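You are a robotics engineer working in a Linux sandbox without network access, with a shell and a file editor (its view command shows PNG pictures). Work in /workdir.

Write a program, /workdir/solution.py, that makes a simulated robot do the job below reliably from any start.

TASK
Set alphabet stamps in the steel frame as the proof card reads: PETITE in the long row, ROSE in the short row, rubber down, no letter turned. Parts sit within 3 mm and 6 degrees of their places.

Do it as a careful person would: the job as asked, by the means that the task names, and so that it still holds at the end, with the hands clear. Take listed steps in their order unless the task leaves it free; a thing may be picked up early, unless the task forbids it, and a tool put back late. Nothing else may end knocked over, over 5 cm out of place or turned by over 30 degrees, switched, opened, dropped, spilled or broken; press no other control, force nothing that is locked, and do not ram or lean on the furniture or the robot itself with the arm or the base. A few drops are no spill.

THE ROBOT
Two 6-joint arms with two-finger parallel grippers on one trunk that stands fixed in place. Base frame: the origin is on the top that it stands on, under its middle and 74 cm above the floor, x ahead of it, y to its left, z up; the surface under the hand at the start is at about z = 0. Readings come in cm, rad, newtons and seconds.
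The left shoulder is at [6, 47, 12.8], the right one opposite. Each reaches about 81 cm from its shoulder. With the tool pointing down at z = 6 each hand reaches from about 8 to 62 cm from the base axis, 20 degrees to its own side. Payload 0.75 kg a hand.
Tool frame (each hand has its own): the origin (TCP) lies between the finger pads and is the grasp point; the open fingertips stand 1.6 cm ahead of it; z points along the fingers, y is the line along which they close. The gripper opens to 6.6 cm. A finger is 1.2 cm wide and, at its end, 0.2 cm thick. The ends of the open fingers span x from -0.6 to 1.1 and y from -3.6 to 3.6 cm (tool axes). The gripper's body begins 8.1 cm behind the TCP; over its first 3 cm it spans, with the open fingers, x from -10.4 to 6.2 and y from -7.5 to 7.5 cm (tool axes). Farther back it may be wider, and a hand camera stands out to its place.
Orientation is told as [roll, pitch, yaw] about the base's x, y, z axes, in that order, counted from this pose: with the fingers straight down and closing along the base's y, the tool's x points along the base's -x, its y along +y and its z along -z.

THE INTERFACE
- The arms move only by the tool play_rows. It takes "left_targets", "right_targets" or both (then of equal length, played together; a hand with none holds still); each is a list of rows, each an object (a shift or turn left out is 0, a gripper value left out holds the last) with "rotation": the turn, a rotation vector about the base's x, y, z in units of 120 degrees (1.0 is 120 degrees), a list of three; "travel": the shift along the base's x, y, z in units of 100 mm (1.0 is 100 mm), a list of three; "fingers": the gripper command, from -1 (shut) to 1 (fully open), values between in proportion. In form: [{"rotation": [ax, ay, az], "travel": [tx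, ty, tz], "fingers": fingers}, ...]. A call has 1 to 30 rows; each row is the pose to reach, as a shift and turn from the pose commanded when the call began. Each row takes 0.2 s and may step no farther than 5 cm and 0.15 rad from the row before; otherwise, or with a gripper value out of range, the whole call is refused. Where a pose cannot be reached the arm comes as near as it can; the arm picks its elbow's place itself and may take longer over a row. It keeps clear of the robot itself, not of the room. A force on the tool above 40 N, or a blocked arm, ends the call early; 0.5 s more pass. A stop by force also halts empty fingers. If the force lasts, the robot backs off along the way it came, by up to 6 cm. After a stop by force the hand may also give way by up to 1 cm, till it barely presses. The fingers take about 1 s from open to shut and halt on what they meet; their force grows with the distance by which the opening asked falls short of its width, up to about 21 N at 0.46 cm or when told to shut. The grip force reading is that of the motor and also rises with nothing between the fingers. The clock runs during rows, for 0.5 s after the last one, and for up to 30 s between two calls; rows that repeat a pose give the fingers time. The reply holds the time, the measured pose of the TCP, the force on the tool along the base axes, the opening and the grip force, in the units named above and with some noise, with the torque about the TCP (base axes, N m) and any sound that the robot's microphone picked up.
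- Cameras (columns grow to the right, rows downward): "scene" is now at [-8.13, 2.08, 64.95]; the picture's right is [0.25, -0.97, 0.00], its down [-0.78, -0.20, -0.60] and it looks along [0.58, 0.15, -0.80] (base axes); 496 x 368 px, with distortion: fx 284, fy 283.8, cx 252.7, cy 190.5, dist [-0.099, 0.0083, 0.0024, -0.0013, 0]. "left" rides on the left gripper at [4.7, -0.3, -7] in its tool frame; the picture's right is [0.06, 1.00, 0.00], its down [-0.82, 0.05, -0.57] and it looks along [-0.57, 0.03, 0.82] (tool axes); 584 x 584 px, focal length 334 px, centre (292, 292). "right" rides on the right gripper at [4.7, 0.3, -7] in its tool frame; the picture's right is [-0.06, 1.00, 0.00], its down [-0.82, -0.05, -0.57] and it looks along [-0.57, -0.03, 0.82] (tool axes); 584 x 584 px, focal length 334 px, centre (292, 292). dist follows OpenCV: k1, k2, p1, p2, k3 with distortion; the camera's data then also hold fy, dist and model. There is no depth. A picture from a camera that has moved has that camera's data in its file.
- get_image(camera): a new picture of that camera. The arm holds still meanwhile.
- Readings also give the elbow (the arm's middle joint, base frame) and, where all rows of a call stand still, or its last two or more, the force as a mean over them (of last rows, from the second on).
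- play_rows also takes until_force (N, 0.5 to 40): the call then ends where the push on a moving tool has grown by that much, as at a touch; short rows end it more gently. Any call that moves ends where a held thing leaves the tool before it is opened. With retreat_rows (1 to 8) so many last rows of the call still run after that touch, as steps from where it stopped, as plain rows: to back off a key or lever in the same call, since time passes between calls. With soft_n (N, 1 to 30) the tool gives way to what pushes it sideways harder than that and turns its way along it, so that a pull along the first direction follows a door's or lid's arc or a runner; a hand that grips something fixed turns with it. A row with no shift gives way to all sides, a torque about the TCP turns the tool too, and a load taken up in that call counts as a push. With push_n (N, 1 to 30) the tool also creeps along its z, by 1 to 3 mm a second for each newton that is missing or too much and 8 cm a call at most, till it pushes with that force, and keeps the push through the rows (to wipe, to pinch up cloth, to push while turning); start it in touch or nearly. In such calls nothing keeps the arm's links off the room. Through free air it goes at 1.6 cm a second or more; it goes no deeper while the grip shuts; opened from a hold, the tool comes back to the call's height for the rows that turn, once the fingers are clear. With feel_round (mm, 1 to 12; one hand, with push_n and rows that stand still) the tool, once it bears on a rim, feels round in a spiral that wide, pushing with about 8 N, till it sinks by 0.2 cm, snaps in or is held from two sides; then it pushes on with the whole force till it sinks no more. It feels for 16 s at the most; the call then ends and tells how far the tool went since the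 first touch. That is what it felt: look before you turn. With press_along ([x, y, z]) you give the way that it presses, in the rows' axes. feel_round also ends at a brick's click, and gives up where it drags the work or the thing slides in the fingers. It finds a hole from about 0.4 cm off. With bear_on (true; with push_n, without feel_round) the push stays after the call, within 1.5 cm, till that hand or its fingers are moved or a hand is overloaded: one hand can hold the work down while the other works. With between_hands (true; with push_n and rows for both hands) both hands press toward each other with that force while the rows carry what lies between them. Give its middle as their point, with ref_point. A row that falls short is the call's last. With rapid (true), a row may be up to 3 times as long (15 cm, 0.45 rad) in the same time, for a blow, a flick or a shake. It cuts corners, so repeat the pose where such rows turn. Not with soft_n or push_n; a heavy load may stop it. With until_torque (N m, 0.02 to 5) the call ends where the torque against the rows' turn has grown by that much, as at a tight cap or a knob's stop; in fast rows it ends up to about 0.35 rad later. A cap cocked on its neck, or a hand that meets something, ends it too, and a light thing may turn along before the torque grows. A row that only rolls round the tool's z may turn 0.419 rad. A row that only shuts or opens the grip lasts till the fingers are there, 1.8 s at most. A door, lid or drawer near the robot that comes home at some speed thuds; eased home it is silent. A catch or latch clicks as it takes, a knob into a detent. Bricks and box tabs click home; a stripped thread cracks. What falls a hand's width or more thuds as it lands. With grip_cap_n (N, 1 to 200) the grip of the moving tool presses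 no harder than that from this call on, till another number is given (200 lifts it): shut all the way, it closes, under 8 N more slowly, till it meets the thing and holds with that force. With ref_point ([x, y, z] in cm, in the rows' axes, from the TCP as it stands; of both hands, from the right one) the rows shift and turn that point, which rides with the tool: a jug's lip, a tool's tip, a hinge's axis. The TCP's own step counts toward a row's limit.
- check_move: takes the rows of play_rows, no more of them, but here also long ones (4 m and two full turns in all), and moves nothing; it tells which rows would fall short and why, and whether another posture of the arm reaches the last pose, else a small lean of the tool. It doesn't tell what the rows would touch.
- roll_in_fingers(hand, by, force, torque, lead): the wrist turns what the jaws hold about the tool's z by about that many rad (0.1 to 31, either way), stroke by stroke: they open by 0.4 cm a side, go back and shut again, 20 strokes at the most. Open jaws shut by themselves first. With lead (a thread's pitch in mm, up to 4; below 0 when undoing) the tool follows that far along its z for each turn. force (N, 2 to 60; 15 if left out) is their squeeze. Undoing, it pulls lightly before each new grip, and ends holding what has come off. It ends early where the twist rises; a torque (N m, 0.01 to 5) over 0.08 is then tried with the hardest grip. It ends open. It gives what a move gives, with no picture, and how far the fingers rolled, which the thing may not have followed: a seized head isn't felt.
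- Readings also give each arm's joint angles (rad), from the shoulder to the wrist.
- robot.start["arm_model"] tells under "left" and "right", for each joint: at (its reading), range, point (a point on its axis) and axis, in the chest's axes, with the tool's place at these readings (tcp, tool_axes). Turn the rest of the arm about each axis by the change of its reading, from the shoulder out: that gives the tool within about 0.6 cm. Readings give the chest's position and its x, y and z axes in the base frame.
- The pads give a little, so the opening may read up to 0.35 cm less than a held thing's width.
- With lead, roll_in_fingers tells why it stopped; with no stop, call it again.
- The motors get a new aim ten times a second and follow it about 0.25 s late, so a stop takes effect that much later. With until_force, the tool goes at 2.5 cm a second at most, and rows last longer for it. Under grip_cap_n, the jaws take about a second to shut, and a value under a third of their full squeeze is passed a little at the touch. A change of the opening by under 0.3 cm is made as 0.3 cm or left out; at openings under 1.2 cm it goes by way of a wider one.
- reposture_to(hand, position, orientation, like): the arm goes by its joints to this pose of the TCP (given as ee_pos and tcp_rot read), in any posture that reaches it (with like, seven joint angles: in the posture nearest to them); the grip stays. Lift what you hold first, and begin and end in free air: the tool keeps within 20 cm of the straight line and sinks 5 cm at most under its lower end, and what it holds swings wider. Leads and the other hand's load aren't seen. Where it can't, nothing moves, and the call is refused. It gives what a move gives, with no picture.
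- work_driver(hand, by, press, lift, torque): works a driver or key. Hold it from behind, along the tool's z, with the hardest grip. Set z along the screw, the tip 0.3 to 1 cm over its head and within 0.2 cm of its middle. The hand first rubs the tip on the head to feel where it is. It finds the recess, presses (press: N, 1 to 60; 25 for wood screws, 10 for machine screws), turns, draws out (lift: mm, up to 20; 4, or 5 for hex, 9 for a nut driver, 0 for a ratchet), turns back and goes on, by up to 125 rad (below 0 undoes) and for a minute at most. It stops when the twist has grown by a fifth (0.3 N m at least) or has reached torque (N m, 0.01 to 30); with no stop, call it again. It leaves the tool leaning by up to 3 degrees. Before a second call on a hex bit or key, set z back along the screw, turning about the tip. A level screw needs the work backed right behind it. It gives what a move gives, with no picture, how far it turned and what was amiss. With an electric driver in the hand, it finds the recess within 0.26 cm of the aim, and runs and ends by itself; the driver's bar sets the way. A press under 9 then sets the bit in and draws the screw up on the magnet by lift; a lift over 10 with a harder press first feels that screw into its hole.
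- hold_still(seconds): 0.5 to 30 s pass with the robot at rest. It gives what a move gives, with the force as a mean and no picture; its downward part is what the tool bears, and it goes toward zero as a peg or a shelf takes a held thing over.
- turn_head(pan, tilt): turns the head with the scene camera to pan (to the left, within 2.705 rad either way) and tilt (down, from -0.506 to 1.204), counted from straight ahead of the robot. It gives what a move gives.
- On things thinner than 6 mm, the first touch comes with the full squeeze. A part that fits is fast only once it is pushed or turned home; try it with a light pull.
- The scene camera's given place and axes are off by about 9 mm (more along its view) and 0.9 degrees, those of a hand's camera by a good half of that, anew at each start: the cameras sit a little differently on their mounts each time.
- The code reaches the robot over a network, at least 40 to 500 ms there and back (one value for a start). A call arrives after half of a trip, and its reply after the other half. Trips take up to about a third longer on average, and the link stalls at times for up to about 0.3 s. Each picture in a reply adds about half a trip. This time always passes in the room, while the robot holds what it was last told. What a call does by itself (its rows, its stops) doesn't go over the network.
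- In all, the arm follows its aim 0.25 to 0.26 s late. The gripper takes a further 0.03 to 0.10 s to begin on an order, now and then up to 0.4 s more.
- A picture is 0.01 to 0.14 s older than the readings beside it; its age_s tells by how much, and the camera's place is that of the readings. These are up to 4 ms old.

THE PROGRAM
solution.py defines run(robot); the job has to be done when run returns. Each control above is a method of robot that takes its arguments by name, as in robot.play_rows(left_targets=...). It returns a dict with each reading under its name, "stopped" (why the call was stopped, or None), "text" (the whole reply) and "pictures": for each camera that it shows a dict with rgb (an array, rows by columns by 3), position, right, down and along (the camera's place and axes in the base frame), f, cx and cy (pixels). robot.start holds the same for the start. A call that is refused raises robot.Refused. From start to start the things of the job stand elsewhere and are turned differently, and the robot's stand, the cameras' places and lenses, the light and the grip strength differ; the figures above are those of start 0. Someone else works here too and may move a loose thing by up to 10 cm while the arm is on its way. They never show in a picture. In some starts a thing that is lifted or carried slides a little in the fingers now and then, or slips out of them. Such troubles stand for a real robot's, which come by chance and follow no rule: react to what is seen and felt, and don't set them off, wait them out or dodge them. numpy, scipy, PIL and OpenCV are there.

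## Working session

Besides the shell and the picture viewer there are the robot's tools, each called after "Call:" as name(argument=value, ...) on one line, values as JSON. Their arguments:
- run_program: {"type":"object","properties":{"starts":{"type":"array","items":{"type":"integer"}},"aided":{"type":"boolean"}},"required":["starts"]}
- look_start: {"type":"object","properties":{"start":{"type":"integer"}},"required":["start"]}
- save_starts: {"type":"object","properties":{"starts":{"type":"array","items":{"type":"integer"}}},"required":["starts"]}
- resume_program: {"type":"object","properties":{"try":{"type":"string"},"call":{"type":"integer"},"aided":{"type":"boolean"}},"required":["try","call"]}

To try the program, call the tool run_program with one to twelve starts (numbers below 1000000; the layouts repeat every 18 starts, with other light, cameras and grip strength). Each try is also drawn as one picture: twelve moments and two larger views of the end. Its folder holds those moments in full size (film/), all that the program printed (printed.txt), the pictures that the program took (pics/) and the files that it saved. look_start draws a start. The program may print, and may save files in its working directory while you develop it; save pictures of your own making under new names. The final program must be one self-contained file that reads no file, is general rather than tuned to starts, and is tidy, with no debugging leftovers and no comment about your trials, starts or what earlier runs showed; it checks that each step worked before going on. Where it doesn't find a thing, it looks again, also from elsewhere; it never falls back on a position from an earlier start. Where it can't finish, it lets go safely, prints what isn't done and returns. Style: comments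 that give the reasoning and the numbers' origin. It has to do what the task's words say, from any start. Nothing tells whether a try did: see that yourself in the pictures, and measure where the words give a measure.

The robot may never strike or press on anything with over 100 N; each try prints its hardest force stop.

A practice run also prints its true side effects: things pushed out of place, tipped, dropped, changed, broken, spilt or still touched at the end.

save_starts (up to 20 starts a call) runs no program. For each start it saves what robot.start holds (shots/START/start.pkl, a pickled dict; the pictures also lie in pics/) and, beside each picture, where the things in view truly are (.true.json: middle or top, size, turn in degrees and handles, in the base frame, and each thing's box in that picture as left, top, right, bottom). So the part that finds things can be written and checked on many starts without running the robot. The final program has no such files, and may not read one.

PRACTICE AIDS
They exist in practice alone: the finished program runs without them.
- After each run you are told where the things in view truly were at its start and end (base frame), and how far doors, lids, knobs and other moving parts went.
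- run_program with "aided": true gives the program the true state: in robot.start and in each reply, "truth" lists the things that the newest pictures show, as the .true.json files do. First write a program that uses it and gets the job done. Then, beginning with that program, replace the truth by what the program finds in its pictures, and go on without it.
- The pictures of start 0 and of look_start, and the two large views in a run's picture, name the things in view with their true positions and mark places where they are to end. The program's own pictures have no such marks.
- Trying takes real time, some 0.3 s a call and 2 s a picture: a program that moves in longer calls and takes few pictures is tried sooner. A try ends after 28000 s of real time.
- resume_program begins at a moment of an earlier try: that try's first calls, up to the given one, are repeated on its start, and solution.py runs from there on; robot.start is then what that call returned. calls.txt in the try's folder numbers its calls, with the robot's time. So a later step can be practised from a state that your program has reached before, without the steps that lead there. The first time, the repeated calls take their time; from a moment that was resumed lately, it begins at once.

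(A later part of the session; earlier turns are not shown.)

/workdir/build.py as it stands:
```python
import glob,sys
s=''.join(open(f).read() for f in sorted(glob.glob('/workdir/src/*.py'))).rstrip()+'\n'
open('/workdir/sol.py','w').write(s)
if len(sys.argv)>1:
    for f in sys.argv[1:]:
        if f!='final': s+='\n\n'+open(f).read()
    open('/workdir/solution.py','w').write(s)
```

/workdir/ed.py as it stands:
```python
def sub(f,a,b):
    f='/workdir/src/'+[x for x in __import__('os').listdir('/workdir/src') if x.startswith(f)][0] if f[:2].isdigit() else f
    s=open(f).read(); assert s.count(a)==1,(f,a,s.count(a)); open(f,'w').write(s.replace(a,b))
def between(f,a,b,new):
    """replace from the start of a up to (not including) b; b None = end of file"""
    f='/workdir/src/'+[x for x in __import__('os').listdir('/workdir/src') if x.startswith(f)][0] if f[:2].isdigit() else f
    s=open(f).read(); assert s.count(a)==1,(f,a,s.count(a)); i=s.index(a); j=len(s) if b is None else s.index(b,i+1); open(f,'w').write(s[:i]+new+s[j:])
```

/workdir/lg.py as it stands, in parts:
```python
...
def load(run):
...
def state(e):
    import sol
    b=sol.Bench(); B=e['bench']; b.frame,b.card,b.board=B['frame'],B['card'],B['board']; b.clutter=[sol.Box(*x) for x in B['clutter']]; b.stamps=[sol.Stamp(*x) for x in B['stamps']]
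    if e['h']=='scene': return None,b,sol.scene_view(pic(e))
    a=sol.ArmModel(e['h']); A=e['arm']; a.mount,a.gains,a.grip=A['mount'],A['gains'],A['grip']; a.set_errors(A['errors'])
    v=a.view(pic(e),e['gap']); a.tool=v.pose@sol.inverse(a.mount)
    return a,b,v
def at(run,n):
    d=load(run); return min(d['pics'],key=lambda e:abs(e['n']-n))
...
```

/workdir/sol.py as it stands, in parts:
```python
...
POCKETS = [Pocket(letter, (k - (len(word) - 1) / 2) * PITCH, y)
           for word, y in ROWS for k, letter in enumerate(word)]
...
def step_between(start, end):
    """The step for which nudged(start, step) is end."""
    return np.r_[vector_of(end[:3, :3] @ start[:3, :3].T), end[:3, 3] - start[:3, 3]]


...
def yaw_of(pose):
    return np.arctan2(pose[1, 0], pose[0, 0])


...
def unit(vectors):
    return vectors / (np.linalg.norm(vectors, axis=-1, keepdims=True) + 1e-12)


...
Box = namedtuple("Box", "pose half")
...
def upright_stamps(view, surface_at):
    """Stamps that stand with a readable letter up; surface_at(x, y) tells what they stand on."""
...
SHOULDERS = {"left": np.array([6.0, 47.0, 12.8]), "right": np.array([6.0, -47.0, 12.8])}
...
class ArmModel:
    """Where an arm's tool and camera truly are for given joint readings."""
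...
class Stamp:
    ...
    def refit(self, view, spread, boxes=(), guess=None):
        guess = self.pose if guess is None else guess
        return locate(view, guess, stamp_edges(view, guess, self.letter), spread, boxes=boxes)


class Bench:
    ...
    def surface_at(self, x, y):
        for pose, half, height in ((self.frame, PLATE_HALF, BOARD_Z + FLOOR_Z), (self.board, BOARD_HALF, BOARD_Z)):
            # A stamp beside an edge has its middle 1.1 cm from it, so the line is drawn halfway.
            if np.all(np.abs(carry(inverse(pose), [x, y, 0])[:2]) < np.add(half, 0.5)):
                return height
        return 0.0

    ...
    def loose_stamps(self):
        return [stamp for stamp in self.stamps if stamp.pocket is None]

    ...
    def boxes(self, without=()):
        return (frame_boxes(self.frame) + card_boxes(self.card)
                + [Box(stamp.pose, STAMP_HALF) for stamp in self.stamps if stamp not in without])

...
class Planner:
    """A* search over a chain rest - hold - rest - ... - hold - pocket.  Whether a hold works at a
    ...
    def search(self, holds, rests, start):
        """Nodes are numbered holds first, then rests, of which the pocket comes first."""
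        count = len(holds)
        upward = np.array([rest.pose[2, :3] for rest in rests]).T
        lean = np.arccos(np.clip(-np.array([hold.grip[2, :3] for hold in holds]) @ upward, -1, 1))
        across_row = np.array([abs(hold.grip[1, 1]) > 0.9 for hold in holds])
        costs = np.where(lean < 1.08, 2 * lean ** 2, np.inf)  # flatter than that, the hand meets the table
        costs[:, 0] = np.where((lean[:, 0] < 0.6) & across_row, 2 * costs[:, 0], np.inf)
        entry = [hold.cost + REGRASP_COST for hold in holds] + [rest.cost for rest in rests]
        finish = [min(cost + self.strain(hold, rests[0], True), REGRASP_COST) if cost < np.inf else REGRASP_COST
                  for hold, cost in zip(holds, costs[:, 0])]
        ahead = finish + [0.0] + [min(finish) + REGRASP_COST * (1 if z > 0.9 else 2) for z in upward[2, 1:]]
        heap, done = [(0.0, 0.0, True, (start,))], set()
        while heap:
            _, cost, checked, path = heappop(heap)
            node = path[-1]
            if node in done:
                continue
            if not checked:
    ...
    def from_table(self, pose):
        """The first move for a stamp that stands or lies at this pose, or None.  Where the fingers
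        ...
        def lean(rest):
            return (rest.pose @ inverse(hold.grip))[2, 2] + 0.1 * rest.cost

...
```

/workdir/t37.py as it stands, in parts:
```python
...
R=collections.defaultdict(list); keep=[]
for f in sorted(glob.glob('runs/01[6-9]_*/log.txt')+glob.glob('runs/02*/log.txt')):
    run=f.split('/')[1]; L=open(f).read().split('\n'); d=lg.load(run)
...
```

```bash
cd /workdir && export OMP_NUM_THREADS=1 OPENBLAS_NUM_THREADS=1 && cat > t38.py <<'EOF'
# offline plans for all 18 layouts
import lg,glob,pickle,os,numpy as np,time
from sol import *
if not os.path.exists('benches.pkl'):
    B={}
    for f in sorted(glob.glob('runs/01[6-9]_*/log.txt')+glob.glob('runs/02*/log.txt')):
        run=f.split('/')[1]; k=int(run.split('start')[1])%18
        if k in B: continue
        d=lg.load(run); e=next(e for e in d['pics'] if 'pick' in e['by']); B[k]=e['bench']
    pickle.dump(B,open('benches.pkl','wb'))
B=pickle.load(open('benches.pkl','rb'))
arms=[ArmModel(n) for n in SHOULDERS]
for k in sorted(B):
    X=B[k]; b=Bench(); b.frame,b.card,b.board=X['frame'],X['card'],X['board']; b.clutter=[Box(*x) for x in X['clutter']]; b.stamps=[Stamp(*x) for x in X['stamps']]
    out=[]; t0=time.time()
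    for pocket in POCKETS:
        st=[s for s in b.loose_stamps() if s.letter==pocket.letter]
        mv=[(Planner(arms,b,s,pocket,[]).from_table(s.pose),s) for s in st]; mv=[m for m in mv if m[0]]
        if not mv: out.append(pocket.letter+':NONE'); continue
        m,s=min(mv,key=lambda m:m[0].cost); n=0
        while m and not m.final and n<5:
            s.pose=m.pose; m=Planner(arms,b,s,pocket,[]).from_table(s.pose); n+=1
        out.append('%s:%s%s%+d'%(pocket.letter,'*'*n,m.hold.arm.name[0],round(np.degrees(np.arcsin(m.hold.grip[0,2])))))
        s.pose,s.pocket=m.pose,pocket
    print(k,' '.join(out).replace('+0',''),'%.0fs'%(time.time()-t0),flush=True)
EOF
python3 t38.py > before.txt & 
sleep 45; python3 - <<'EOF'
from ed import *
sub('85','''        costs[:, 0] = np.where((lean[:, 0] < 0.6) & across_row, 2 * costs[:, 0], np.inf)
''','''        costs[:, 0] = np.where((lean[:, 0] < 0.6) & across_row, 2 * costs[:, 0], np.inf)
        # A stamp that points at the hand's camera shows no sides, and so not how it leans.
        costs[:, 0] += [12 * max(0, hold.grip[0, 2]) ** 2 for hold in holds]
''')
EOF
wait; python3 build.py; python3 t38.py > after.txt; cat before.txt; echo; diff <(sed 's/ [0-9]*s$//' before.txt) <(sed 's/ [0-9]*s$//' after.txt) | grep '>'
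```

```text
Traceback (most recent call last):
  File "/workdir/t38.py", line 9, in <module>
    d=lg.load(run); e=next(e for e in d['pics'] if 'pick' in e['by']); B[k]=e['bench']
                      ~~~~^^^^^^^^^^^^^^^^^^^^^^^^^^^^^^^^^^^^^^^^^^^
StopIteration
Traceback (most recent call last):
  File "/workdir/t38.py", line 9, in <module>
    d=lg.load(run); e=next(e for e in d['pics'] if 'pick' in e['by']); B[k]=e['bench']
                      ~~~~^^^^^^^^^^^^^^^^^^^^^^^^^^^^^^^^^^^^^^^^^^^
StopIteration
```

```bash
cd /workdir && export OMP_NUM_THREADS=1 OPENBLAS_NUM_THREADS=1 && sed -i "s/d=lg.load(run); e=next(e for e in d\['pics'\] if 'pick' in e\['by'\]); B\[k\]=e\['bench'\]/d=lg.load(run); e=next((e for e in d['pics'] if 'pick' in e['by']),None)\n        if e: B[k]=e['bench']/" t38.py && python3 t38.py > after.txt; mkdir -p old && cat keep/src_019/*.py > /dev/null; sed 's/\[12 \* max(0, hold.grip/[0 * max(0, hold.grip/' sol.py > old/sol.py; cp t38.py lg.py benches.pkl old/; (cd old && python3 t38.py > ../before.txt); cat before.txt; echo; diff <(sed 's/ [0-9]*s$//' before.txt) <(sed 's/ [0-9]*s$//' after.txt) | grep '>'
```

```text
0 P:l E:l-28 T:l I:l-15 T:l E:*l R:l O:l S:l+15 E:*l 3s
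1 P:l E:r T:l I:*r T:l+15 E:r R:l O:r S:l E:r 1s
2 P:NONE E:*l T:l I:*l T:l E:r-28 R:l O:l S:l E:*l 1s
3 P:l E:*l T:l I:r-28 T:l E:r-15 R:l O:*l S:l E:*l 3s
4 P:l E:l T:l I:l+15 T:l E:l-28 R:l O:l-15 S:l-15 E:*l 1s
5 P:l E:*l T:l I:r-28 T:l E:r+15 R:l O:*l S:l E:r+15 1s
6 P:l E:l T:l I:l T:*l E:l-15 R:l O:l-15 S:l E:*l 2s
7 P:l E:l-28 T:l I:l+15 T:**l E:*l R:l O:l S:l E:r-28 4s
8 P:l E:r-28 T:l I:r+15 T:l E:r R:l O:r-15 S:l E:r 1s
9 P:l E:l T:l I:*l T:l E:r R:l O:r-15 S:l E:r 1s
10 P:l E:r-28 T:l I:*l T:l E:r R:l O:l-15 S:l E:*l 4s
11 P:l E:*l T:l I:l+15 T:l E:r-28 R:l O:*l S:l E:r-28 1s
12 P:l E:*l T:l I:l-15 T:l E:r-28 R:**l O:l S:l E:*l 3s
13 P:l E:r+28 T:l I:*l T:l E:l-28 R:l O:r S:l E:r 1s
14 P:l E:l T:l I:l-15 T:l E:r-28 R:l O:**l S:l-15 E:r-28 3s
15 P:l E:l T:l I:l+15 T:l E:r-15 R:l O:*l S:l E:r-15 1s
16 P:l E:l T:l I:r-15 T:*l E:r R:l O:r-15 S:l E:r 2s
17 P:l E:l T:l I:l+15 T:l E:l R:l O:l+28 S:l E:r-28 1s

> 0 P:l E:l-28 T:l I:l-15 T:l E:*l R:l O:l S:l E:*l
> 1 P:l E:r T:l I:*r T:l-15 E:r R:l O:r S:l E:r
> 4 P:l E:l T:l I:l-28 T:l E:l-28 R:l O:l-15 S:l-15 E:*l
> 5 P:l E:*l T:l I:r-28 T:l E:r-15 R:l O:*l S:l E:r+15
> 7 P:l E:l-28 T:l I:l-15 T:**l E:*l R:l O:l S:l E:r-28
> 11 P:l E:*l T:l I:l-15 T:l E:r-28 R:l O:*l S:l E:r-28
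> 13 P:l E:r-28 T:l I:*l T:l E:l-28 R:l O:r S:l E:r
> 17 P:l E:l T:l I:l-28 T:l E:l R:l O:l-28 S:l E:r-28
```

```bash
cd /workdir && export OMP_NUM_THREADS=1 OPENBLAS_NUM_THREADS=1 && python3 - <<'EOF'
import pickle,numpy as np
from sol import *
B=pickle.load(open('benches.pkl','rb'))
print([(x[0],x[1][:3,3].round(1).tolist(),round(np.degrees(yaw_of(x[1])))) for x in B[2]['stamps']])
EOF
ls runs | grep -E "start(20|38|56|2)$"; grep -E "MAP|PICK|INSERT|SETDOWN|TROUBLE" runs/019_start38/log.txt | head -8 | cut -c1-400; cat src/90_survey.py
```

```text
[('O', [13.5, -8.0, 2.3], 162), ('E', [39.9, -5.6, 3.3], 65), ('L', [26.5, 32.2, 2.8], 6), ('E', [38.3, -16.4, 3.0], 160), ('E', [44.4, -13.4, 3.2], -3), ('Q', [25.7, -3.8, 3.1], 87), ('I', [45.0, -3.6, 2.9], -139), ('C', [31.8, 2.2, 3.1], 170), ('P', [47.4, 21.2, 3.0], -109), ('T', [43.2, 43.3, 2.9], 87), ('S', [38.7, 38.0, 3.0], -92), ('F', [32.7, 38.1, 3.0], 83), ('B', [26.7, 38.2, 2.8], 80), ('R', [22.4, 45.1, 2.9], 19), ('T', [34.4, 53.5, 2.9], 93)]
011_start2
012_start2
019_start38
020_start2
020_start38
83 MAP O(13.5,-8.0,2.3|161|0) E(39.9,-5.6,3.3|65|0) L(26.5,32.2,2.8|5|0) E(38.3,-16.4,3.0|159|0) E(44.4,-13.4,3.2|-2|0) Q(25.7,-3.8,3.1|87|0) I(45.0,-3.6,2.9|-138|0) C(31.8,2.2,3.1|169|0) P(48.1,30.7,3.0|-83|0) T(43.2,43.3,2.9|86|0) S(38.7,38.0,3.0|-91|0) F(32.7,38.1,3.0|82|0) B(26.7,38.2,2.8|79|0) R(22.4,45.1,2.9|18|0) T(34.4,53.5,2.9|92|0) [29.62 17.21]
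86 PICK E(39.9,-5.6,3.3|65|0) right gap 3.4 pitch 0 lean 1
101 SETDOWN [16.   2.   2.3] lean 1
115 PICK E(16.1,2.1,2.3|0|0) left gap 3.4 pitch 0 lean 0
129 INSERT E left [-3.9  3.5] turn 0 cam +1
147 PICK T(43.2,43.3,2.9|86|0) left gap 3.4 pitch 0 lean 0
163 INSERT T left [-1.3  3.5] turn 0 cam +1
181 PICK P(48.1,30.6,2.9|-84|0) left gap 3.4 pitch 15 lean 15
# ---------------------------------------------------------------------------------------------
# Getting about and looking round
# ---------------------------------------------------------------------------------------------

class Surveyor:
    """Moves the arms through free air, and keeps the picture of the table up to date."""

    def __init__(self, robot):
        self.robot = robot
        self.arms = [Arm(robot, name) for name in SHOULDERS]
        self.bench = Bench()
        self.scene_error = np.eye(4)
        self.out = list(self.arms)  # the arms that are not parked

    def nearest_arms(self, point):
        return sorted(self.arms, key=lambda arm: np.linalg.norm(arm.shoulder[:2] - point[:2]))

    def route(self, arm, goal):
        """Up, across and down, no higher than it takes to clear everything by 1 cm."""
        start, points = arm.tool, moving_points(arm)
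        obstacles = self.bench.obstacles() if self.bench.stamps else None
        for height in (10, 12, 16, 20, 24) if obstacles else (24,):
            up, over = arm.raised(start, height), arm.raised(goal, height)
            if obstacles and all(obstacles.room(tool, points) > 1 for tool in arm.swing(up, over, 2.0)[:-2]):
                break
        return straight(start, up) + arm.swing(up, over) + straight(over, goal)

    def park(self, arm):
        """Straight ahead of its own shoulder, an arm is out of the other's way and the head's sight."""
        goal = shift(33, arm.shoulder[1], 24) @ TOOL_DOWN
        path = self.route(arm, goal)
        if arm.allows(path):
            arm.follow(path)
        else:
            arm.take_aim(max(0.0, 24 - arm.tool[2, 3]), arm.joints_for(goal))
        self.out.remove(arm)

    def make_way(self, arm):
        for other in [other for other in self.out if other is not arm]:
            self.park(other)

    def travel(self, arm, goals, gap=None):
        """Go to the first of these poses that the robot allows.  Returns whether there is one."""
        self.make_way(arm)
        for goal in goals:
            path = self.route(arm, goal)
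            if arm.allows(path, gap):
                self.out = [arm]
                arm.follow(path, gap)
                return True
        return False

    def vantages(self, arm, tool):
        """Poses above this one from which the camera sees what the fingers point at and all around it."""
        obstacles, target = self.bench.obstacles(), carry(tool, PINCH)
        for height, slant in product((14, 11, 18, 22, 26), (1.0, 0.5, 0.0)):  # 1: drawn back along the fingers
            pose = arm.raised(tool @ shift(z=slant * (height - tool[2, 3]) / tool[2, 2]), height)
            x, y, z = carry(inverse(pose @ arm.mount), target)
            if max(abs(x), abs(y)) < 0.6 * z and obstacles.room(pose, moving_points(arm)) > 1:
                yield pose

    def look_down(self, arm, target, distance, spin, sway=0.0):
        """A picture of the target, with the hand turned otherwise if need be; or None."""
        poses = (arm.viewing_pose(target, distance, spin + more, sway) for more in (0, 0.8, -0.8))
        return arm.picture() if self.travel(arm, poses, FULL_GAP) else None

    def look_from_all_sides(self, arm, target):
        postures = ((29, 1.6, 0.3), (27, 0.5, 0.0), (22, -0.5, 0.0), (29, -1.6, -0.3))
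        pictures = [self.look_down(arm, target, *posture) for posture in postures]
        return [picture for picture in pictures if picture]

    def scene(self):
        self.make_way(None)
        view = scene_view(self.robot.get_image(camera="scene")["pictures"]["scene"])
        view.pose = view.pose @ self.scene_error
        return view

    def overview(self):
        """Find the large things.  True matches score at least 0.8, 0.55 and 0.45."""
        bench = self.bench
        for pan, tilt in ((0.15, 1.0), (0.45, 0.9), (-0.2, 0.9)):
            self.robot.turn_head(pan=pan, tilt=tilt)
            view = self.scene()
            poses, scores = zip(find_frame(view), find_card(view), find_board(view))
            if np.all(np.array(scores) > (0.6, 0.35, 0.3)):
                bench.card, bench.board = poses[1:]
                frame, known = poses[0], poses[0] if bench.frame is None else bench.frame
                if angle_between(frame, known) > np.pi / 2:  # a row of stamps can pass for the label
                    frame = frame @ turn_z(np.pi)
                unmoved = apart(frame, known) < 1.2 and angle_between(frame, known) < 0.08
                bench.move_frame(known if unmoved else frame)  # the hand cameras place it better
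                bench.clutter = find_clutter(view, bench.board, bench.boxes() + robot_boxes())
                return
        raise Trouble("the frame, the card and the board are not all in sight")

    def align_scene(self):
        """Correct the scene camera's pose by the things that the hand cameras have placed."""
        view = self.scene()
        models = [(self.bench.frame, frame_edges(view, self.bench.frame))]
        models += [(stamp.pose, stamp_edges(view, stamp.pose)) for stamp in self.bench.stamps]
        edges = joined([Edges(carry(pose, points), tangents @ pose[:3, :3].T, kinds)
                        for pose, (points, tangents, kinds) in models])
        guess = shift(*(find_frame(view)[0] - self.bench.frame)[:3, 3])
        fit = locate(view, guess, edges, [0.015] * 3 + [0.3, 0.3, 0.8], self.bench.frame[:3, 3], good=1.0)
        self.scene_error = self.scene_error @ inverse(view.pose) @ inverse(fit.pose) @ view.pose

    def table_places(self):
        """Where stamps may be: on the board, beside it, and between it and the robot."""
        bench = self.bench
        places = grid(spaced((8, WORK_X[1]), 3), spaced(WORK_Y, 3), STAMP_HALF[2]).reshape(-1, 3)
        along, across, _ = carry(inverse(bench.board), places).T
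        fixed = robot_boxes() + bench.clutter + [Box(bench.card @ shift(y=4), np.array([11, 8, 13]))]
        free = Obstacles(fixed).distances(places).min(0) > 2
        return places[free & (np.abs(along) < BOARD_HALF[0] + 8) & (across < BOARD_HALF[1] + 3)]

    def sweep(self, places, spin):
        """Yields an arm and its picture until each of these places has been in plain view."""
        while len(places):
            near = np.linalg.norm(places[:, None] - places, axis=2) < 11
            target = places[near[np.argmax(near[0] * near.sum(1))]].mean(0)
            arm = self.nearest_arms(target)[0]
            picture = self.look_down(arm, target, 29, spin)
            done = np.linalg.norm(places - target, axis=1) < 8
            if picture:
                yield arm, picture
                done |= in_plain_view(arm.view(picture, arm.gap), places)
            places = places[1:][~done[1:]]

    def look_round(self, places, spin):
        for arm, picture in self.sweep(places, spin):
            self.bench.update(arm.view(picture, arm.gap))

    def inspect(self, stamp):
        """Read a lying stamp's letter, looking down at its end from in front of it."""
        bench, choices = self.bench, []
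        stamp.inspections += 1
        face, obstacles = carry(stamp.pose, [0, 0, STAMP_HALF[2]]), bench.obstacles([stamp])
        facing = np.arctan2(stamp.pose[1, 2], stamp.pose[0, 2])
        for slant, aside in product((0.8, 0.6), (0.0, -0.5, 0.5)):  # the line of sight, from the vertical
            line = shift(*face) @ turn_z(facing + aside) @ turn_y(slant)
            if obstacles.distances(carry(line, np.outer(np.arange(2, 20), [0, 0, 1]))).min() < 0.7:
                continue
            for arm, distance, spin, offset in product(self.arms, (18, 22), np.arange(8) * np.pi / 4, (0.25, 0.6)):
                tool = line @ shift(z=distance) @ TOOL_DOWN @ turn_z(spin) @ turn_y(offset) @ shift(*-arm.mount[:3, 3])
                if tool[2, 2] < -0.7 and tool[2, 3] > 6 and arm.reaches(tool):
                    detail = np.sin(slant) * np.cos(aside) / distance
                    choices.append((tool[2, 2] - 20 * detail, arm, tool))
        for _, arm, tool in sorted(choices, key=lambda choice: choice[0])[10 * (stamp.inspections - 1):]:
            if obstacles.room(tool, gripper_points(FULL_GAP)) > 1.2 and self.travel(arm, [tool], FULL_GAP):
                bench.update(arm.look())
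                return

    def sight_frame(self, view, pivot):
        """Place the frame as this view shows it.  If it has been moved far, find it anew."""
        bench = self.bench
        for spread in ([0.01] * 3 + [0.25] * 3, [0.01, 0.01, 0.04, 0.8, 0.8, 0.2]):
            fit = locate(view, bench.frame, frame_edges(view, bench.frame), spread, pivot, bench.boxes())
            if fit.share > 0.65:
                bench.move_frame(fit.pose)
                return
        self.overview()
        raise Trouble("the frame was not where it had been")

    def study_frame(self, arm, calibration):
        """Pictures of the frame from four postures give an arm its first calibration."""
        pictures, used = self.look_from_all_sides(arm, carry(self.bench.frame, [0, 0, RIM_Z])), []
        if len(pictures) < 2 or not arm.calibrate_mount(pictures):
            return []
        for picture in pictures:
            view, guess = arm.view(picture, FULL_GAP), calibration.marks[0]
            tool = view.pose @ inverse(arm.mount)
            fit = locate(view, guess, frame_edges(view, guess), [0.05] * 3 + [1.0] * 3, tool[:3, 3], tries=8)
            if fit.share > 0.7:
                calibration.add_sighting(arm, picture, view, 0, fit)
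                calibration.solve()
                arm.balance_white(view, fit.pose)
                used.append((arm, picture))
        return used

    def calibrate(self):
        """Calibrate both arms on the frame and the upright stamps, and map the table."""
        bench, calibration, taken = self.bench, Calibration(self.arms), []
        calibration.add_mark(bench.frame, BOARD_Z)
        for arm in self.nearest_arms(bench.frame[:3, 3]):
            used = self.study_frame(arm, calibration)
            if len(used) < 2:
                self.overview()
                calibration.marks[0] = bench.frame
                used = self.study_frame(arm, calibration)
            if len(used) < 2:
                raise Trouble(f"the {arm.name} camera does not find the frame")
            taken += used
        bench.board = shift(*(calibration.marks[0] - bench.frame)[:2, 3]) @ bench.board
        places = self.table_places()
        for arm, picture in taken:
            places = places[~in_plain_view(arm.view(picture, FULL_GAP), places, card_boxes(bench.card))]
        taken += self.sweep(places[::-1] if self.out[0].name == "left" else places, 0.0)
        for arm, picture in taken:
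            view = arm.view(picture, FULL_GAP)
            for _, fit, _ in upright_stamps(view, bench.surface_at):
                marks = [k for k, mark in enumerate(calibration.marks) if k and apart(mark, fit.pose) < 2]
                if not marks:
                    ground = bench.level_ground(*fit.pose[:2, 3], 2.5)
                    marks = [calibration.add_mark(fit.pose, None if ground is None else ground + STAMP_HALF[2])]
                if angle_between(calibration.marks[marks[0]], fit.pose) < 0.3:
                    calibration.add_sighting(arm, picture, view, marks[0], fit)
            calibration.solve()
        bench.frame = calibration.marks[0]
        for arm, picture in taken:
            bench.update(arm.view(picture, FULL_GAP))
        self.align_scene()
        self.overview()
```

```bash
cd /workdir && export OMP_NUM_THREADS=1 OPENBLAS_NUM_THREADS=1 && grep -n -E "INJECT|TROUBLE|PICK|UPDATE" runs/021_start49/log.txt | sed -n 14,40p | cut -c1-220; cat sh.py
```

```text
132:493 INJECT drop E [32.57  1.55 12.64]
133:495 TROUBLE Trouble injected drop ['deliver', 'approach', 'travel', 'follow']
134:498 TROUBLE Trouble the E has gone missing ['deliver', 'study_grip', 'lose']
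140:536 PICK None(32.3,-5.3,1.8|-4|90) right gap 3.4 pitch 90 lean 2
141:537 TROUBLE Trouble the None has gone missing ['fetch', 'fetch', 'pick', 'look_before_reaching', 'lose']
145:569 PICK E(32.3,-5.4,1.6|-5|90) right gap 3.4 pitch 90 lean 0
146:570 TROUBLE Trouble the E has gone missing ['fetch', 'fetch', 'pick', 'look_before_reaching', 'lose']
150:602 PICK E(32.3,-5.4,1.6|-5|90) right gap 3.4 pitch 90 lean 0
151:603 TROUBLE Trouble the E has gone missing ['fetch', 'fetch', 'pick', 'look_before_reaching', 'lose']
155:635 PICK E(32.3,-5.4,1.6|-5|90) right gap 3.4 pitch 90 lean 0
156:636 TROUBLE Trouble the E has gone missing ['fetch', 'fetch', 'pick', 'look_before_reaching', 'lose']
160:668 PICK E(32.3,-5.4,1.7|-5|90) right gap 3.4 pitch 90 lean 0
161:669 TROUBLE Trouble the E has gone missing ['fetch', 'fetch', 'pick', 'look_before_reaching', 'lose']
165:701 PICK E(32.3,-5.4,1.6|-5|90) right gap 3.4 pitch 90 lean 0
166:702 TROUBLE Trouble the E has gone missing ['fetch', 'fetch', 'pick', 'look_before_reaching', 'lose']
170:734 PICK E(32.3,-5.4,1.6|-4|90) right gap 3.4 pitch 90 lean 1
171:735 TROUBLE Trouble the E has gone missing ['fetch', 'fetch', 'pick', 'look_before_reaching', 'lose']
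175:767 PICK E(32.3,-5.5,1.6|-4|90) right gap 3.4 pitch 90 lean 1
176:768 TROUBLE Trouble the E has gone missing ['fetch', 'fetch', 'pick', 'look_before_reaching', 'lose']
180:800 PICK E(32.3,-5.4,1.6|-5|90) right gap 3.4 pitch 90 lean 0
181:801 TROUBLE Trouble the E has gone missing ['fetch', 'fetch', 'pick', 'look_before_reaching', 'lose']
185:833 PICK E(32.3,-5.4,1.6|-5|90) right gap 3.4 pitch 90 lean 0
186:834 TROUBLE Trouble the E has gone missing ['fetch', 'fetch', 'pick', 'look_before_reaching', 'lose']
190:866 PICK E(32.3,-5.4,1.6|-5|90) right gap 3.4 pitch 90 lean 0
191:867 TROUBLE Trouble the E has gone missing ['fetch', 'fetch', 'pick', 'look_before_reaching', 'lose']
195:899 PICK E(32.3,-5.4,1.6|-4|90) right gap 3.4 pitch 90 lean 1
196:900 TROUBLE Trouble the E has gone missing ['fetch', 'fetch', 'pick', 'look_before_reaching', 'lose']
# usage: sh.py cols scale run:n,n ...   pictures with the believed stamps drawn in
import sys,lg,cv2,sol
ims=[]
for a in sys.argv[3:]:
    run,ns=a.split(':'); d=lg.load(run)
    for n in ns.split(','):
        for e in ([min(d['pics'],key=lambda e:abs(e['n']-int(n)))] if n.isdigit() else [e for e in d['pics'] if n in e['by']]):
            arm,b,v=lg.state(e); im=cv2.imread(e['file'])
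            if arm:
                for s in b.stamps: lg.draw(im,v,s.pose,sol.STAMP_HALF)
                if arm.grip is not None: lg.draw(im,v,arm.tool@arm.grip,sol.STAMP_HALF,(0,0,255))
            cv2.putText(im,run+' %d'%e['n'],(5,im.shape[0]-8),0,0.6,(0,255,255),1); ims.append(im)
lg.mont(ims,int(sys.argv[1]),sc=float(sys.argv[2]))
```

```bash
cd /workdir && export OMP_NUM_THREADS=1 OPENBLAS_NUM_THREADS=1 && python3 sh.py 3 0.7 021_start49:570 021_start8:467 021_start16:322 && python3 - <<'EOF'
import lg
from sol import *
e=lg.at('021_start49',570); a,b,v=lg.state(e)
s=min(b.stamps,key=lambda s:np.linalg.norm(s.pose[:2,3]-[32.3,-5.4]))
f=s.refit(v,[0.01,0.01,0.04,0.25,0.25,0.3],b.boxes([s])); print(f.share,f.count,step_between(s.pose,f.pose).round(2))
for run,n in (('021_start8',467),('021_start16',322)):
    e=lg.at(run,n); a,b,v=lg.state(e)
    for l,f,d in upright_stamps(v,b.surface_at):
        ray=unit(v.pose[:3,3]-f.pose[:3,3])
        t=min([t for t in e['truth'] if 'letter' in t['name']],key=lambda t:np.linalg.norm(t['centre']-f.pose[:3,3]))
        print(run,l,f.pose[:3,3].round(1),'share %.2f n %d detail %.1f steep %.2f'%(f.share,f.count,d,ray[2]),'rise %.1f'%(f.pose[2,3]-2.3-b.surface_at(*f.pose[:2,3])),t['name'][7],np.round(t['centre']-f.pose[:3,3],1),t['tilt'])
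EOF
```

```text
1.0 49 [-0.   -0.    0.    0.01  0.06  0.26]
021_start8 C [32.  -8.2  2.9] share 1.00 n 111 detail 12.2 steep 0.87 rise -0.0 c [0.  0.2 0. ] 0
021_start8 T [33.1  2.9  3.9] share 0.96 n 108 detail 14.1 steep 0.99 rise 0.2 t [-0.2  0.2 -0.2] 0
021_start8 E [27.1  3.7  4.4] share 0.75 n 90 detail 13.8 steep 0.95 rise 0.7 e [-0.  -0.4  0.6] 17
021_start8 I [33.2  5.6  5.8] share 0.92 n 59 detail 15.3 steep 1.00 rise 2.1 i [-0.3  0.1 -2.1] 0
021_start8 T [33.2  8.   5.6] share 0.87 n 60 detail 15.1 steep 1.00 rise 1.9 t [-0.3  0.3 -1.9] 0
021_start8 P [33.1 13.1  4.1] share 0.91 n 107 detail 13.3 steep 0.97 rise 0.4 p [-0.2  0.4 -0.4] 0
021_start16 C [32.6 -8.2  2.8] share 0.98 n 135 detail 9.3 steep 0.61 rise -0.1 c [-0.6  0.2  0.1] 0
021_start16 I [27.1  4.6  3.3] share 0.66 n 71 detail 17.1 steep 0.82 rise -0.4 i [2.1 0.2 0.7] 68
```

View /workdir/v/a.png

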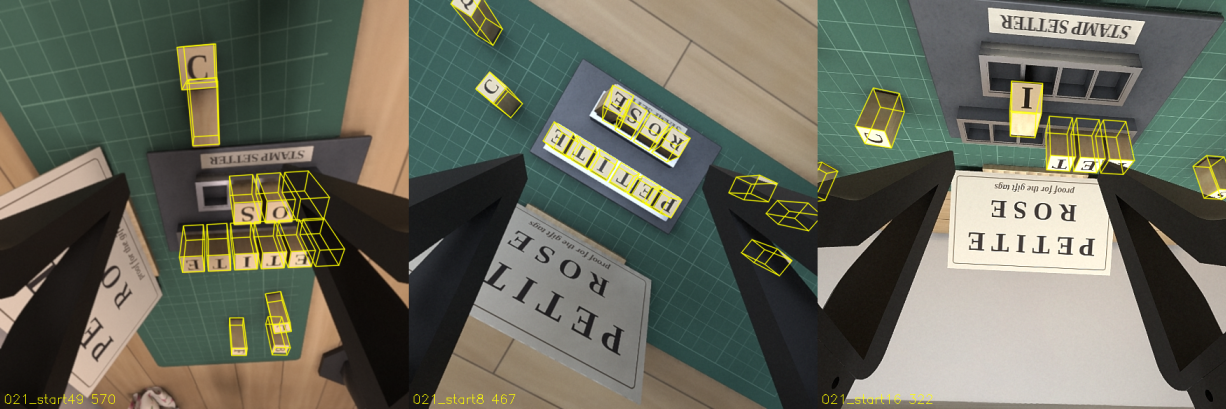

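```bash
cd /workdir && cat src/10_head.py src/20_things.py src/30_poses.py | cut -c1-170
```

```text
"""Set the alphabet stamps in the steel frame: PETITE in the long row, ROSE in the short one.

1. The scene camera finds the frame, the proof card, the craft board and the free table.
2. Each hand camera looks at the frame and sweeps its side of the table.  That reads the
   letters and also calibrates the arm, whose readings are several degrees off.
3. Stamp by stamp, a grasp is planned that keeps the gripper clear of everything else.  A stamp
   that lies on its side, is hemmed in, or is out of reach of the arm that serves its pocket is
   first set down on a free spot and grasped anew.
4. The hand camera sees the held stamp and the frame in one picture and guides it in.
5. Every step is checked by eye, and the whole setting is read once more at the end.

Lengths are in cm and angles in rad.  Poses are 4 x 4 matrices in the base frame.
"""

from collections import namedtuple
from copy import copy, deepcopy
from functools import lru_cache
from heapq import heappop, heappush
from itertools import product

import cv2
import numpy as np
from scipy.spatial.transform import Rotation

# ---------------------------------------------------------------------------------------------
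# The things of the job.  Their sizes are measured from hand-camera pictures.
# ---------------------------------------------------------------------------------------------

# Stamp axes: origin in the middle, z toward the lettered end, x and y to the letter's right and top.
STAMP_HALF = np.array([1.1, 1.1, 2.3])
RUBBER_THICKNESS = 0.3
UNIT_CORNERS = np.array(list(product((-1, 1), repeat=3)))
STAMP_CORNERS = UNIT_CORNERS * STAMP_HALF

# Frame axes: origin under the plate's middle, x along the reading direction, y from the label
# toward the long row.  A stamp whose letter is not turned has the axes of the frame.
ROWS = (("PETITE", 3.5), ("ROSE", -2.3))  # the word and the y of its row
PITCH = 2.6
POCKET_HALF = 1.12
RIM_HALF = (1.72, 1.62)  # from an end pocket's middle to the outside of the wall
PLATE_HALF = (9.96, 6.37)
LABEL = (-5.015, 5.015, -5.925, -4.5)  # x from, x to, y from, y to
FLOOR_Z, LEDGE_Z, RIM_Z = 0.8, 2.3, 2.4  # the pocket's mouth is a ledge just below the rim

Pocket = namedtuple("Pocket", "letter x y")
POCKETS = [Pocket(letter, (k - (len(word) - 1) / 2) * PITCH, y)
           for word, y in ROWS for k, letter in enumerate(word)]

BOARD_HALF = np.array([37.0, 14.5])
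BOARD_Z = 0.6

# The proof card leans back on a low stand.  Its axes lie like the frame's.
CARD_CORNERS = np.array([[-11, -3.33, 0.96], [11, -3.33, 0.96], [11, 2.79, 12.45], [-11, 2.79, 12.45]])

# Half a turn leaves these letters as they are, except that they are printed a little high.
REVERSIBLE = ("I", "O")
PRINT_OFFSET = 0.012

# Outlines of the letters on the stamps' tops, in 0.1 mm; "/" begins a hole.  B, C, F, L and Q
# are not needed, but have to be told from their look-alikes.
GLYPHS = {
    "B": "-65,71 -67,68 -65,64 -51,62 -49,60 -48,56 -48,-55 -51,-59 -65,-61 -66,-64 -66,-67 "
         "-60,-69 20,-68 39,-64 51,-58 57,-53 63,-44 66,-32 65,-20 59,-8 51,-1 36,3 33,6 34,9 "
         "47,17 53,28 55,42 52,52 49,58 43,63 35,66 15,70 / -15,0 11,0 23,-5 29,-11 32,-25 "
         "31,-41 29,-47 22,-55 9,-58 -13,-57 -15,-56 -17,-50 -17,-7 / -14,60 8,59 14,57 19,51 "
         "22,42 21,27 18,18 13,13 4,10 -10,10 -16,13 -17,55",
    "C": "-42,53 -53,41 -58,30 -61,18 -62,6 -61,-15 -59,-24 -52,-38 -46,-46 -38,-53 -25,-60 "
         "-1,-65 11,-65 35,-62 53,-57 54,-53 55,-28 53,-25 48,-25 46,-27 43,-47 33,-52 21,-55 "
         "5,-55 -10,-50 -20,-43 -27,-30 -32,-5 -31,15 -28,28 -23,42 -14,51 -7,55 7,58 19,58 "
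         "30,55 41,50 43,46 45,32 50,31 53,34 51,60 21,67 -4,67 -20,64 -33,59",
    "E": "-66,70 -67,67 -65,64 -54,63 -49,59 -49,-56 -51,-59 -65,-61 -67,-64 -67,-67 -61,-68 "
         "56,-67 58,-63 59,-33 56,-30 51,-31 47,-51 42,-57 -14,-58 -18,-55 -18,-6 -17,-3 17,-2 "
         "21,-5 24,-18 29,-19 32,-15 32,15 30,23 26,24 23,23 21,10 18,8 -13,8 -17,10 -17,59 "
         "-14,61 36,59 39,57 42,38 48,36 51,38 50,69 47,71",
    "F": "-65,76 -67,72 -66,69 -50,66 -46,62 -47,-62 -49,-65 -64,-68 -65,-73 -60,-76 12,-75 "
         "14,-70 12,-68 -9,-65 -12,-62 -12,-14 -11,-11 -7,-10 24,-10 27,-14 29,-29 32,-31 37,-30 "
         "39,-27 39,19 37,21 29,19 27,5 24,2 -6,1 -10,2 -12,5 -12,61 -10,64 -7,65 44,63 47,61 "
         "49,38 52,36 56,35 60,39 59,75 56,77",
    "I": "-35,77 -37,75 -35,69 -21,67 -18,63 -18,-56 -19,-62 -36,-66 -37,-71 -33,-73 33,-73 "
         "35,-70 34,-66 19,-63 16,-60 16,49 17,66 33,69 35,71 35,75 29,77",
    "L": "-66,72 -68,69 -66,65 -52,63 -49,59 -49,-55 -53,-59 -66,-61 -68,-63 -67,-66 57,-67 "
         "59,-63 62,-30 59,-25 55,-25 52,-27 45,-53 43,-55 -14,-57 -17,-54 -17,61 -12,64 2,65 "
         "5,67 4,71 1,72",
    "O": "-29,58 -40,53 -49,45 -59,28 -62,1 -60,-18 -55,-33 -49,-41 -38,-51 -17,-59 -2,-60 "
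         "16,-59 36,-51 50,-37 55,-28 59,-14 60,0 59,17 53,37 47,45 39,52 19,60 -7,62 / -7,55 "
         "8,54 16,51 23,45 29,35 33,13 33,-12 29,-32 25,-41 18,-47 12,-51 3,-53 -6,-53 -14,-51 "
         "-25,-43 -33,-26 -35,-13 -35,11 -31,36 -22,49",
    "P": "-64,77 -67,74 -66,70 -50,67 -47,64 -47,10 -47,-60 -51,-65 -63,-67 -65,-69 -64,-72 "
         "-60,-75 10,-75 13,-71 11,-67 -7,-65 -12,-61 -13,-19 -8,-15 18,-15 35,-11 45,-7 52,0 "
         "61,14 63,25 63,38 59,55 46,67 34,72 9,77 / -7,66 6,65 19,61 25,52 28,42 28,25 25,9 "
         "18,1 3,-4 -8,-4 -11,-3 -13,0 -13,59 -11,64",
    "Q": "-45,63 -53,54 -59,43 -62,27 -63,17 -60,-8 -56,-19 -49,-30 -41,-37 -30,-42 -2,-48 "
         "14,-65 25,-72 32,-75 45,-75 60,-72 62,-69 61,-65 52,-64 44,-61 36,-54 29,-45 30,-41 "
         "42,-34 49,-27 55,-16 58,-6 60,7 60,25 57,40 51,54 42,63 34,68 19,74 11,75 -19,75 "
         "-33,71 / -8,67 3,68 13,65 23,57 29,46 32,24 31,-5 27,-22 21,-31 16,-35 1,-40 -14,-37 "
         "-25,-28 -31,-18 -34,-3 -34,27 -30,48 -22,61",
    "R": "-67,64 -66,59 -55,57 -51,50 -52,-47 -55,-53 -66,-55 -66,-60 -64,-61 -11,-61 -8,-59 "
         "-10,-55 -21,-52 -24,-47 -23,-10 -21,-7 -8,-7 -3,-12 26,-56 29,-60 67,-60 68,-58 67,-55 "
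         "57,-53 51,-48 23,-9 24,-4 38,6 45,18 47,28 46,37 43,47 38,52 23,61 3,65 -65,65 / "
         "-20,56 4,55 12,51 17,45 19,31 18,20 15,11 9,5 -4,2 -18,2 -23,4 -23,51",
    "S": "40,73 7,77 -16,76 -32,71 -44,60 -49,51 -51,34 -49,21 -43,11 -33,1 -25,-3 8,-15 20,-21 "
         "27,-29 29,-39 25,-52 17,-60 6,-63 -16,-63 -29,-58 -37,-52 -39,-47 -42,-30 -44,-27 "
         "-49,-27 -52,-32 -52,-63 -49,-68 -16,-74 11,-74 23,-71 32,-66 44,-56 50,-42 51,-30 "
         "51,-16 46,-5 38,5 25,13 -17,29 -25,36 -28,46 -25,56 -19,63 -4,67 9,66 25,61 29,55 "
         "32,40 36,38 40,38 42,42 42,70",
    "T": "-66,71 -68,67 -68,36 -66,33 -61,33 -59,36 -57,55 -55,59 -19,61 -17,59 -16,-55 -20,-59 "
         "-38,-61 -39,-66 -35,-68 34,-68 37,-67 37,-64 35,-61 19,-59 15,-55 15,57 19,61 54,59 "
         "56,55 58,36 60,33 65,33 67,38 66,70 63,71",
}


# ---------------------------------------------------------------------------------------------
# Poses and boxes
# ---------------------------------------------------------------------------------------------

def pose_of(rotation=None, position=(0, 0, 0)):
    pose = np.eye(4)
    if rotation is not None:
        pose[:3, :3] = rotation
    pose[:3, 3] = position
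    return pose


def shift(x=0.0, y=0.0, z=0.0):
    return pose_of(position=(x, y, z))


def turn_x(angle):
    c, s = np.cos(angle), np.sin(angle)
    return np.array([[1, 0, 0, 0], [0, c, -s, 0], [0, s, c, 0], [0, 0, 0, 1.0]])


def turn_y(angle):
    c, s = np.cos(angle), np.sin(angle)
    return np.array([[c, 0, s, 0], [0, 1, 0, 0], [-s, 0, c, 0], [0, 0, 0, 1.0]])


def turn_z(angle):
    c, s = np.cos(angle), np.sin(angle)
    return np.array([[c, -s, 0, 0], [s, c, 0, 0], [0, 0, 1, 0], [0, 0, 0, 1.0]])


def rotation_of(vector):
    return cv2.Rodrigues(np.array(vector, float))[0]


def vector_of(rotation):
    """Rotation vector; worked out directly for small turns, which OpenCV rounds to zero."""
    if np.trace(rotation[:3, :3]) > 2.9999:
        return (rotation - rotation.T)[[2, 0, 1], [1, 2, 0]] / 2
    return cv2.Rodrigues(np.ascontiguousarray(rotation[:3, :3]))[0].ravel()


def inverse(pose):
    return pose_of(pose[:3, :3].T, -pose[:3, 3] @ pose[:3, :3])


def carry(pose, points):
    return np.asarray(points) @ pose[:3, :3].T + pose[:3, 3]


def nudged(pose, step, pivot=None):
    """The pose turned about the pivot by step[:3], then shifted by step[3:] (base axes)."""
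    pivot = pose[:3, 3] if pivot is None else pivot
    rotation = rotation_of(step[:3])
    return pose_of(rotation, pivot - rotation @ pivot + step[3:]) @ pose


def step_between(start, end):
    """The step for which nudged(start, step) is end."""
    return np.r_[vector_of(end[:3, :3] @ start[:3, :3].T), end[:3, 3] - start[:3, 3]]


def apart(a, b):
    return np.linalg.norm(a[:2, 3] - b[:2, 3])


def distance_between(a, b):
    return np.linalg.norm(a[:3, 3] - b[:3, 3])


def angle_between(a, b):
    return np.linalg.norm(step_between(a, b)[:3])


def yaw_of(pose):
    return np.arctan2(pose[1, 0], pose[0, 0])


def wrapped(angle):
    return (angle + np.pi) % (2 * np.pi) - np.pi


def unit(vectors):
    return vectors / (np.linalg.norm(vectors, axis=-1, keepdims=True) + 1e-12)


def spaced(span, step):
    return np.linspace(*span, int(np.ceil((span[1] - span[0]) / step)) + 1)


def grid(xs, ys, z=0.0):
    """Points of a level plane, indexed [y, x]."""
    x, y = np.meshgrid(xs, ys)
    return np.stack([x, y, np.full(x.shape, z)], -1)


Box = namedtuple("Box", "pose half")


def frame_boxes(frame):
    boxes = [Box(frame @ shift(z=FLOOR_Z / 2), np.array([*PLATE_HALF, FLOOR_Z / 2]))]
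    for word, y in ROWS:
        half = np.array([(len(word) - 1) / 2 * PITCH + RIM_HALF[0], RIM_HALF[1], RIM_Z / 2])
        boxes.append(Box(frame @ shift(0, y, RIM_Z / 2), half))
    return boxes


def board_box(board):
    return Box(board, np.array([*BOARD_HALF, BOARD_Z]))


def card_boxes(card):
    rise = CARD_CORNERS[2] - CARD_CORNERS[1]
    sheet = card @ shift(*CARD_CORNERS.mean(0)) @ turn_x(np.arctan2(rise[2], rise[1]))
    return [Box(sheet @ shift(z=-0.2), np.array([11.0, np.linalg.norm(rise) / 2, 0.3])),
            Box(card @ shift(z=0.8), np.array([9.0, 3.9, 0.8]))]


def seat(frame, pocket):
    """The pose of a stamp that is properly set in this pocket."""
    return frame @ shift(pocket.x, pocket.y, FLOOR_Z + STAMP_HALF[2])
```

```bash
cd /workdir && export OMP_NUM_THREADS=1 OPENBLAS_NUM_THREADS=1 && grep -n "distance_between" src/*.py | cut -c1-190; cat src/55_stray.py
```

```text
src/30_poses.py:67:def distance_between(a, b):
src/80_bench.py:84:        stamp = min(self.stamps, key=lambda known: distance_between(known.pose, pose), default=None)
src/80_bench.py:85:        if stamp is None or distance_between(stamp.pose, pose) > 1.9:  # two stamps are 2.2 apart at least
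src/80_bench.py:118:                if all(distance_between(fit.pose, stamp.pose) > 1.9 for stamp in seen):
src/80_bench.py:152:                           if stamp not in doubtful or distance_between(stamp.pose, fit.pose) > 2.2]
# ---------------------------------------------------------------------------------------------
# Finding a fallen stamp, which can rest on the frame at any height and slant
# ---------------------------------------------------------------------------------------------

def stray_marks(view, grounds, boxes):
    """An image that is 1 where wood or rubber shows, and -1 elsewhere.  It is 0 where wood tells
    nothing: on the known boxes, and off the grounds, which are the surfaces of other colours."""
    colours, others = view.image[..., :3], deepcopy(view)
    for corners in (carry(pose, UNIT_CORNERS * half) for pose, half in boxes):
        if view.local(corners)[:, 2].min() > 1:
            others.hide(corners)
    below = view.cast(np.indices(view.blind.shape[::-1]).T, BOARD_Z)
    telling = np.any([(np.abs(carry(inverse(pose), below)) < half)[..., :2].all(2) for pose, half in grounds], 0)
    marks = np.where(is_wood(colours) | (redness(colours) > 0.25), telling & (others.blind == 0), -1)
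    return cv2.GaussianBlur((marks * (view.blind == 0)).astype(np.float32), (0, 0), 3)


@lru_cache(None)
def stamp_facets():
    """The middles of small patches that cover a stamp, and their normals times their areas."""
    middles, normals, counts = [], [], np.array([4, 4, 8])
    for axis, sign in product(range(3), (-1, 1)):
        spans = [[sign] if k == axis else np.linspace(-1, 1, 2 * counts[k] + 1)[1::2] for k in range(3)]
        face = np.array(list(product(*spans))) * STAMP_HALF
        area = 4 * np.delete(STAMP_HALF, axis).prod() / len(face)
        middles.append(face)
        normals.append(np.tile(sign * area * np.eye(3)[axis], (len(face), 1)))
    return np.concatenate(middles), np.concatenate(normals)


def stray_guesses(views, marks, point):
    """Poses near the point at which a stamp covers the marks in all views at once.  They start
    turned at random, and each keeps those random steps that improve it."""
    random, count = np.random.default_rng(0), 120

    def cover(turns, places):  # in square cm
        middles, normals = (part @ turns.as_matrix().transpose(0, 2, 1) for part in stamp_facets())
        return np.mean([(lookup(image, view.project(middles + places[:, None]))
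                         * np.maximum(np.einsum("npk,nk->np", normals, unit(view.pose[:3, 3] - places)), 0)).sum(1)
                        for view, image in zip(views, marks)], 0)

    places = np.array(list(product(spaced((-13, 13), 0.7), spaced((-13, 13), 0.7), spaced((1.5, 8.5), 0.7))))
    cubes = places[:, None] + [*point[:2], 0] + 0.6 * UNIT_CORNERS
    marked = sum(lookup(image, view.project(cubes)).sum(1) for view, image in zip(views, marks))
    places = np.tile(cubes[np.argmax(marked)].mean(0), (count, 1))
    turns = Rotation.from_quat(random.normal(size=(count, 4)))
    scores = cover(turns, places)
    for size in np.geomspace(0.5, 0.03, 150):
        turned = Rotation.from_rotvec(random.normal(0, size / 2, (count, 3))) * turns
        moved = places + random.normal(0, size, (count, 3))
        trial = cover(turned, moved)
        better = (trial > scores)[:, None]
        turns = Rotation.from_quat(np.where(better, turned.as_quat(), turns.as_quat()))
        places, scores = np.where(better, moved, places), np.maximum(trial, scores)
    return [pose_of(turns[k].as_matrix(), places[k]) for k in np.argsort(-scores)[:60:3] if scores[k] > 1]


def fit_in_views(views, pose, boxes):
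    """Fit a stamp's edges in all views together.  The share is that of the second best view."""
    for reach in (7, 5, 3, 2):
        spread = reach ** 2 * np.array([0.003] * 3 + [0.007] * 3)
        fits = [fit_edges(view, pose, stamp_edges(view, pose), spread, boxes=boxes, reaches=[reach])
                for view in views]
        pull = sum(fit.information @ step_between(pose, fit.pose) for fit in fits)
        pose = nudged(pose, np.linalg.solve(sum(fit.information for fit in fits) + np.eye(6), pull))
    share = sorted(fit.share * (fit.count > 25) for fit in fits)[-2]
    return Fit(pose, share, sum(fit.count * fit.share ** 3 for fit in fits), None)


def stray_stamps(views, point, frame, board, boxes):
    """Stamps near the point, on the frame or the board, that are none of the known boxes."""
    sightings, examined = [], list(boxes)
    for _ in range(4):
        marks = [stray_marks(view, [frame_boxes(frame)[0], board_box(board)], examined) for view in views]
        guesses = stray_guesses(views, marks, point)
        if not guesses:
            break
        fits = [fit_in_views(views, guess @ turn_x(flip), boxes + frame_boxes(frame))
                for guess, flip in product(guesses, (0, np.pi))]
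        pose = guesses[0]
        for fit in sorted(fits, key=lambda fit: -fit.count):
            sighting = read_sighting(max(views, key=lambda view: face_detail(view, fit.pose)), fit)
            if fit.share > 0.8 and (sighting.letter or any(rubber_shows(view, fit.pose) for view in views)):
                sightings.append(sighting)
                pose = fit.pose
                break
        examined.append(Box(pose, STAMP_HALF))
    return sightings
```

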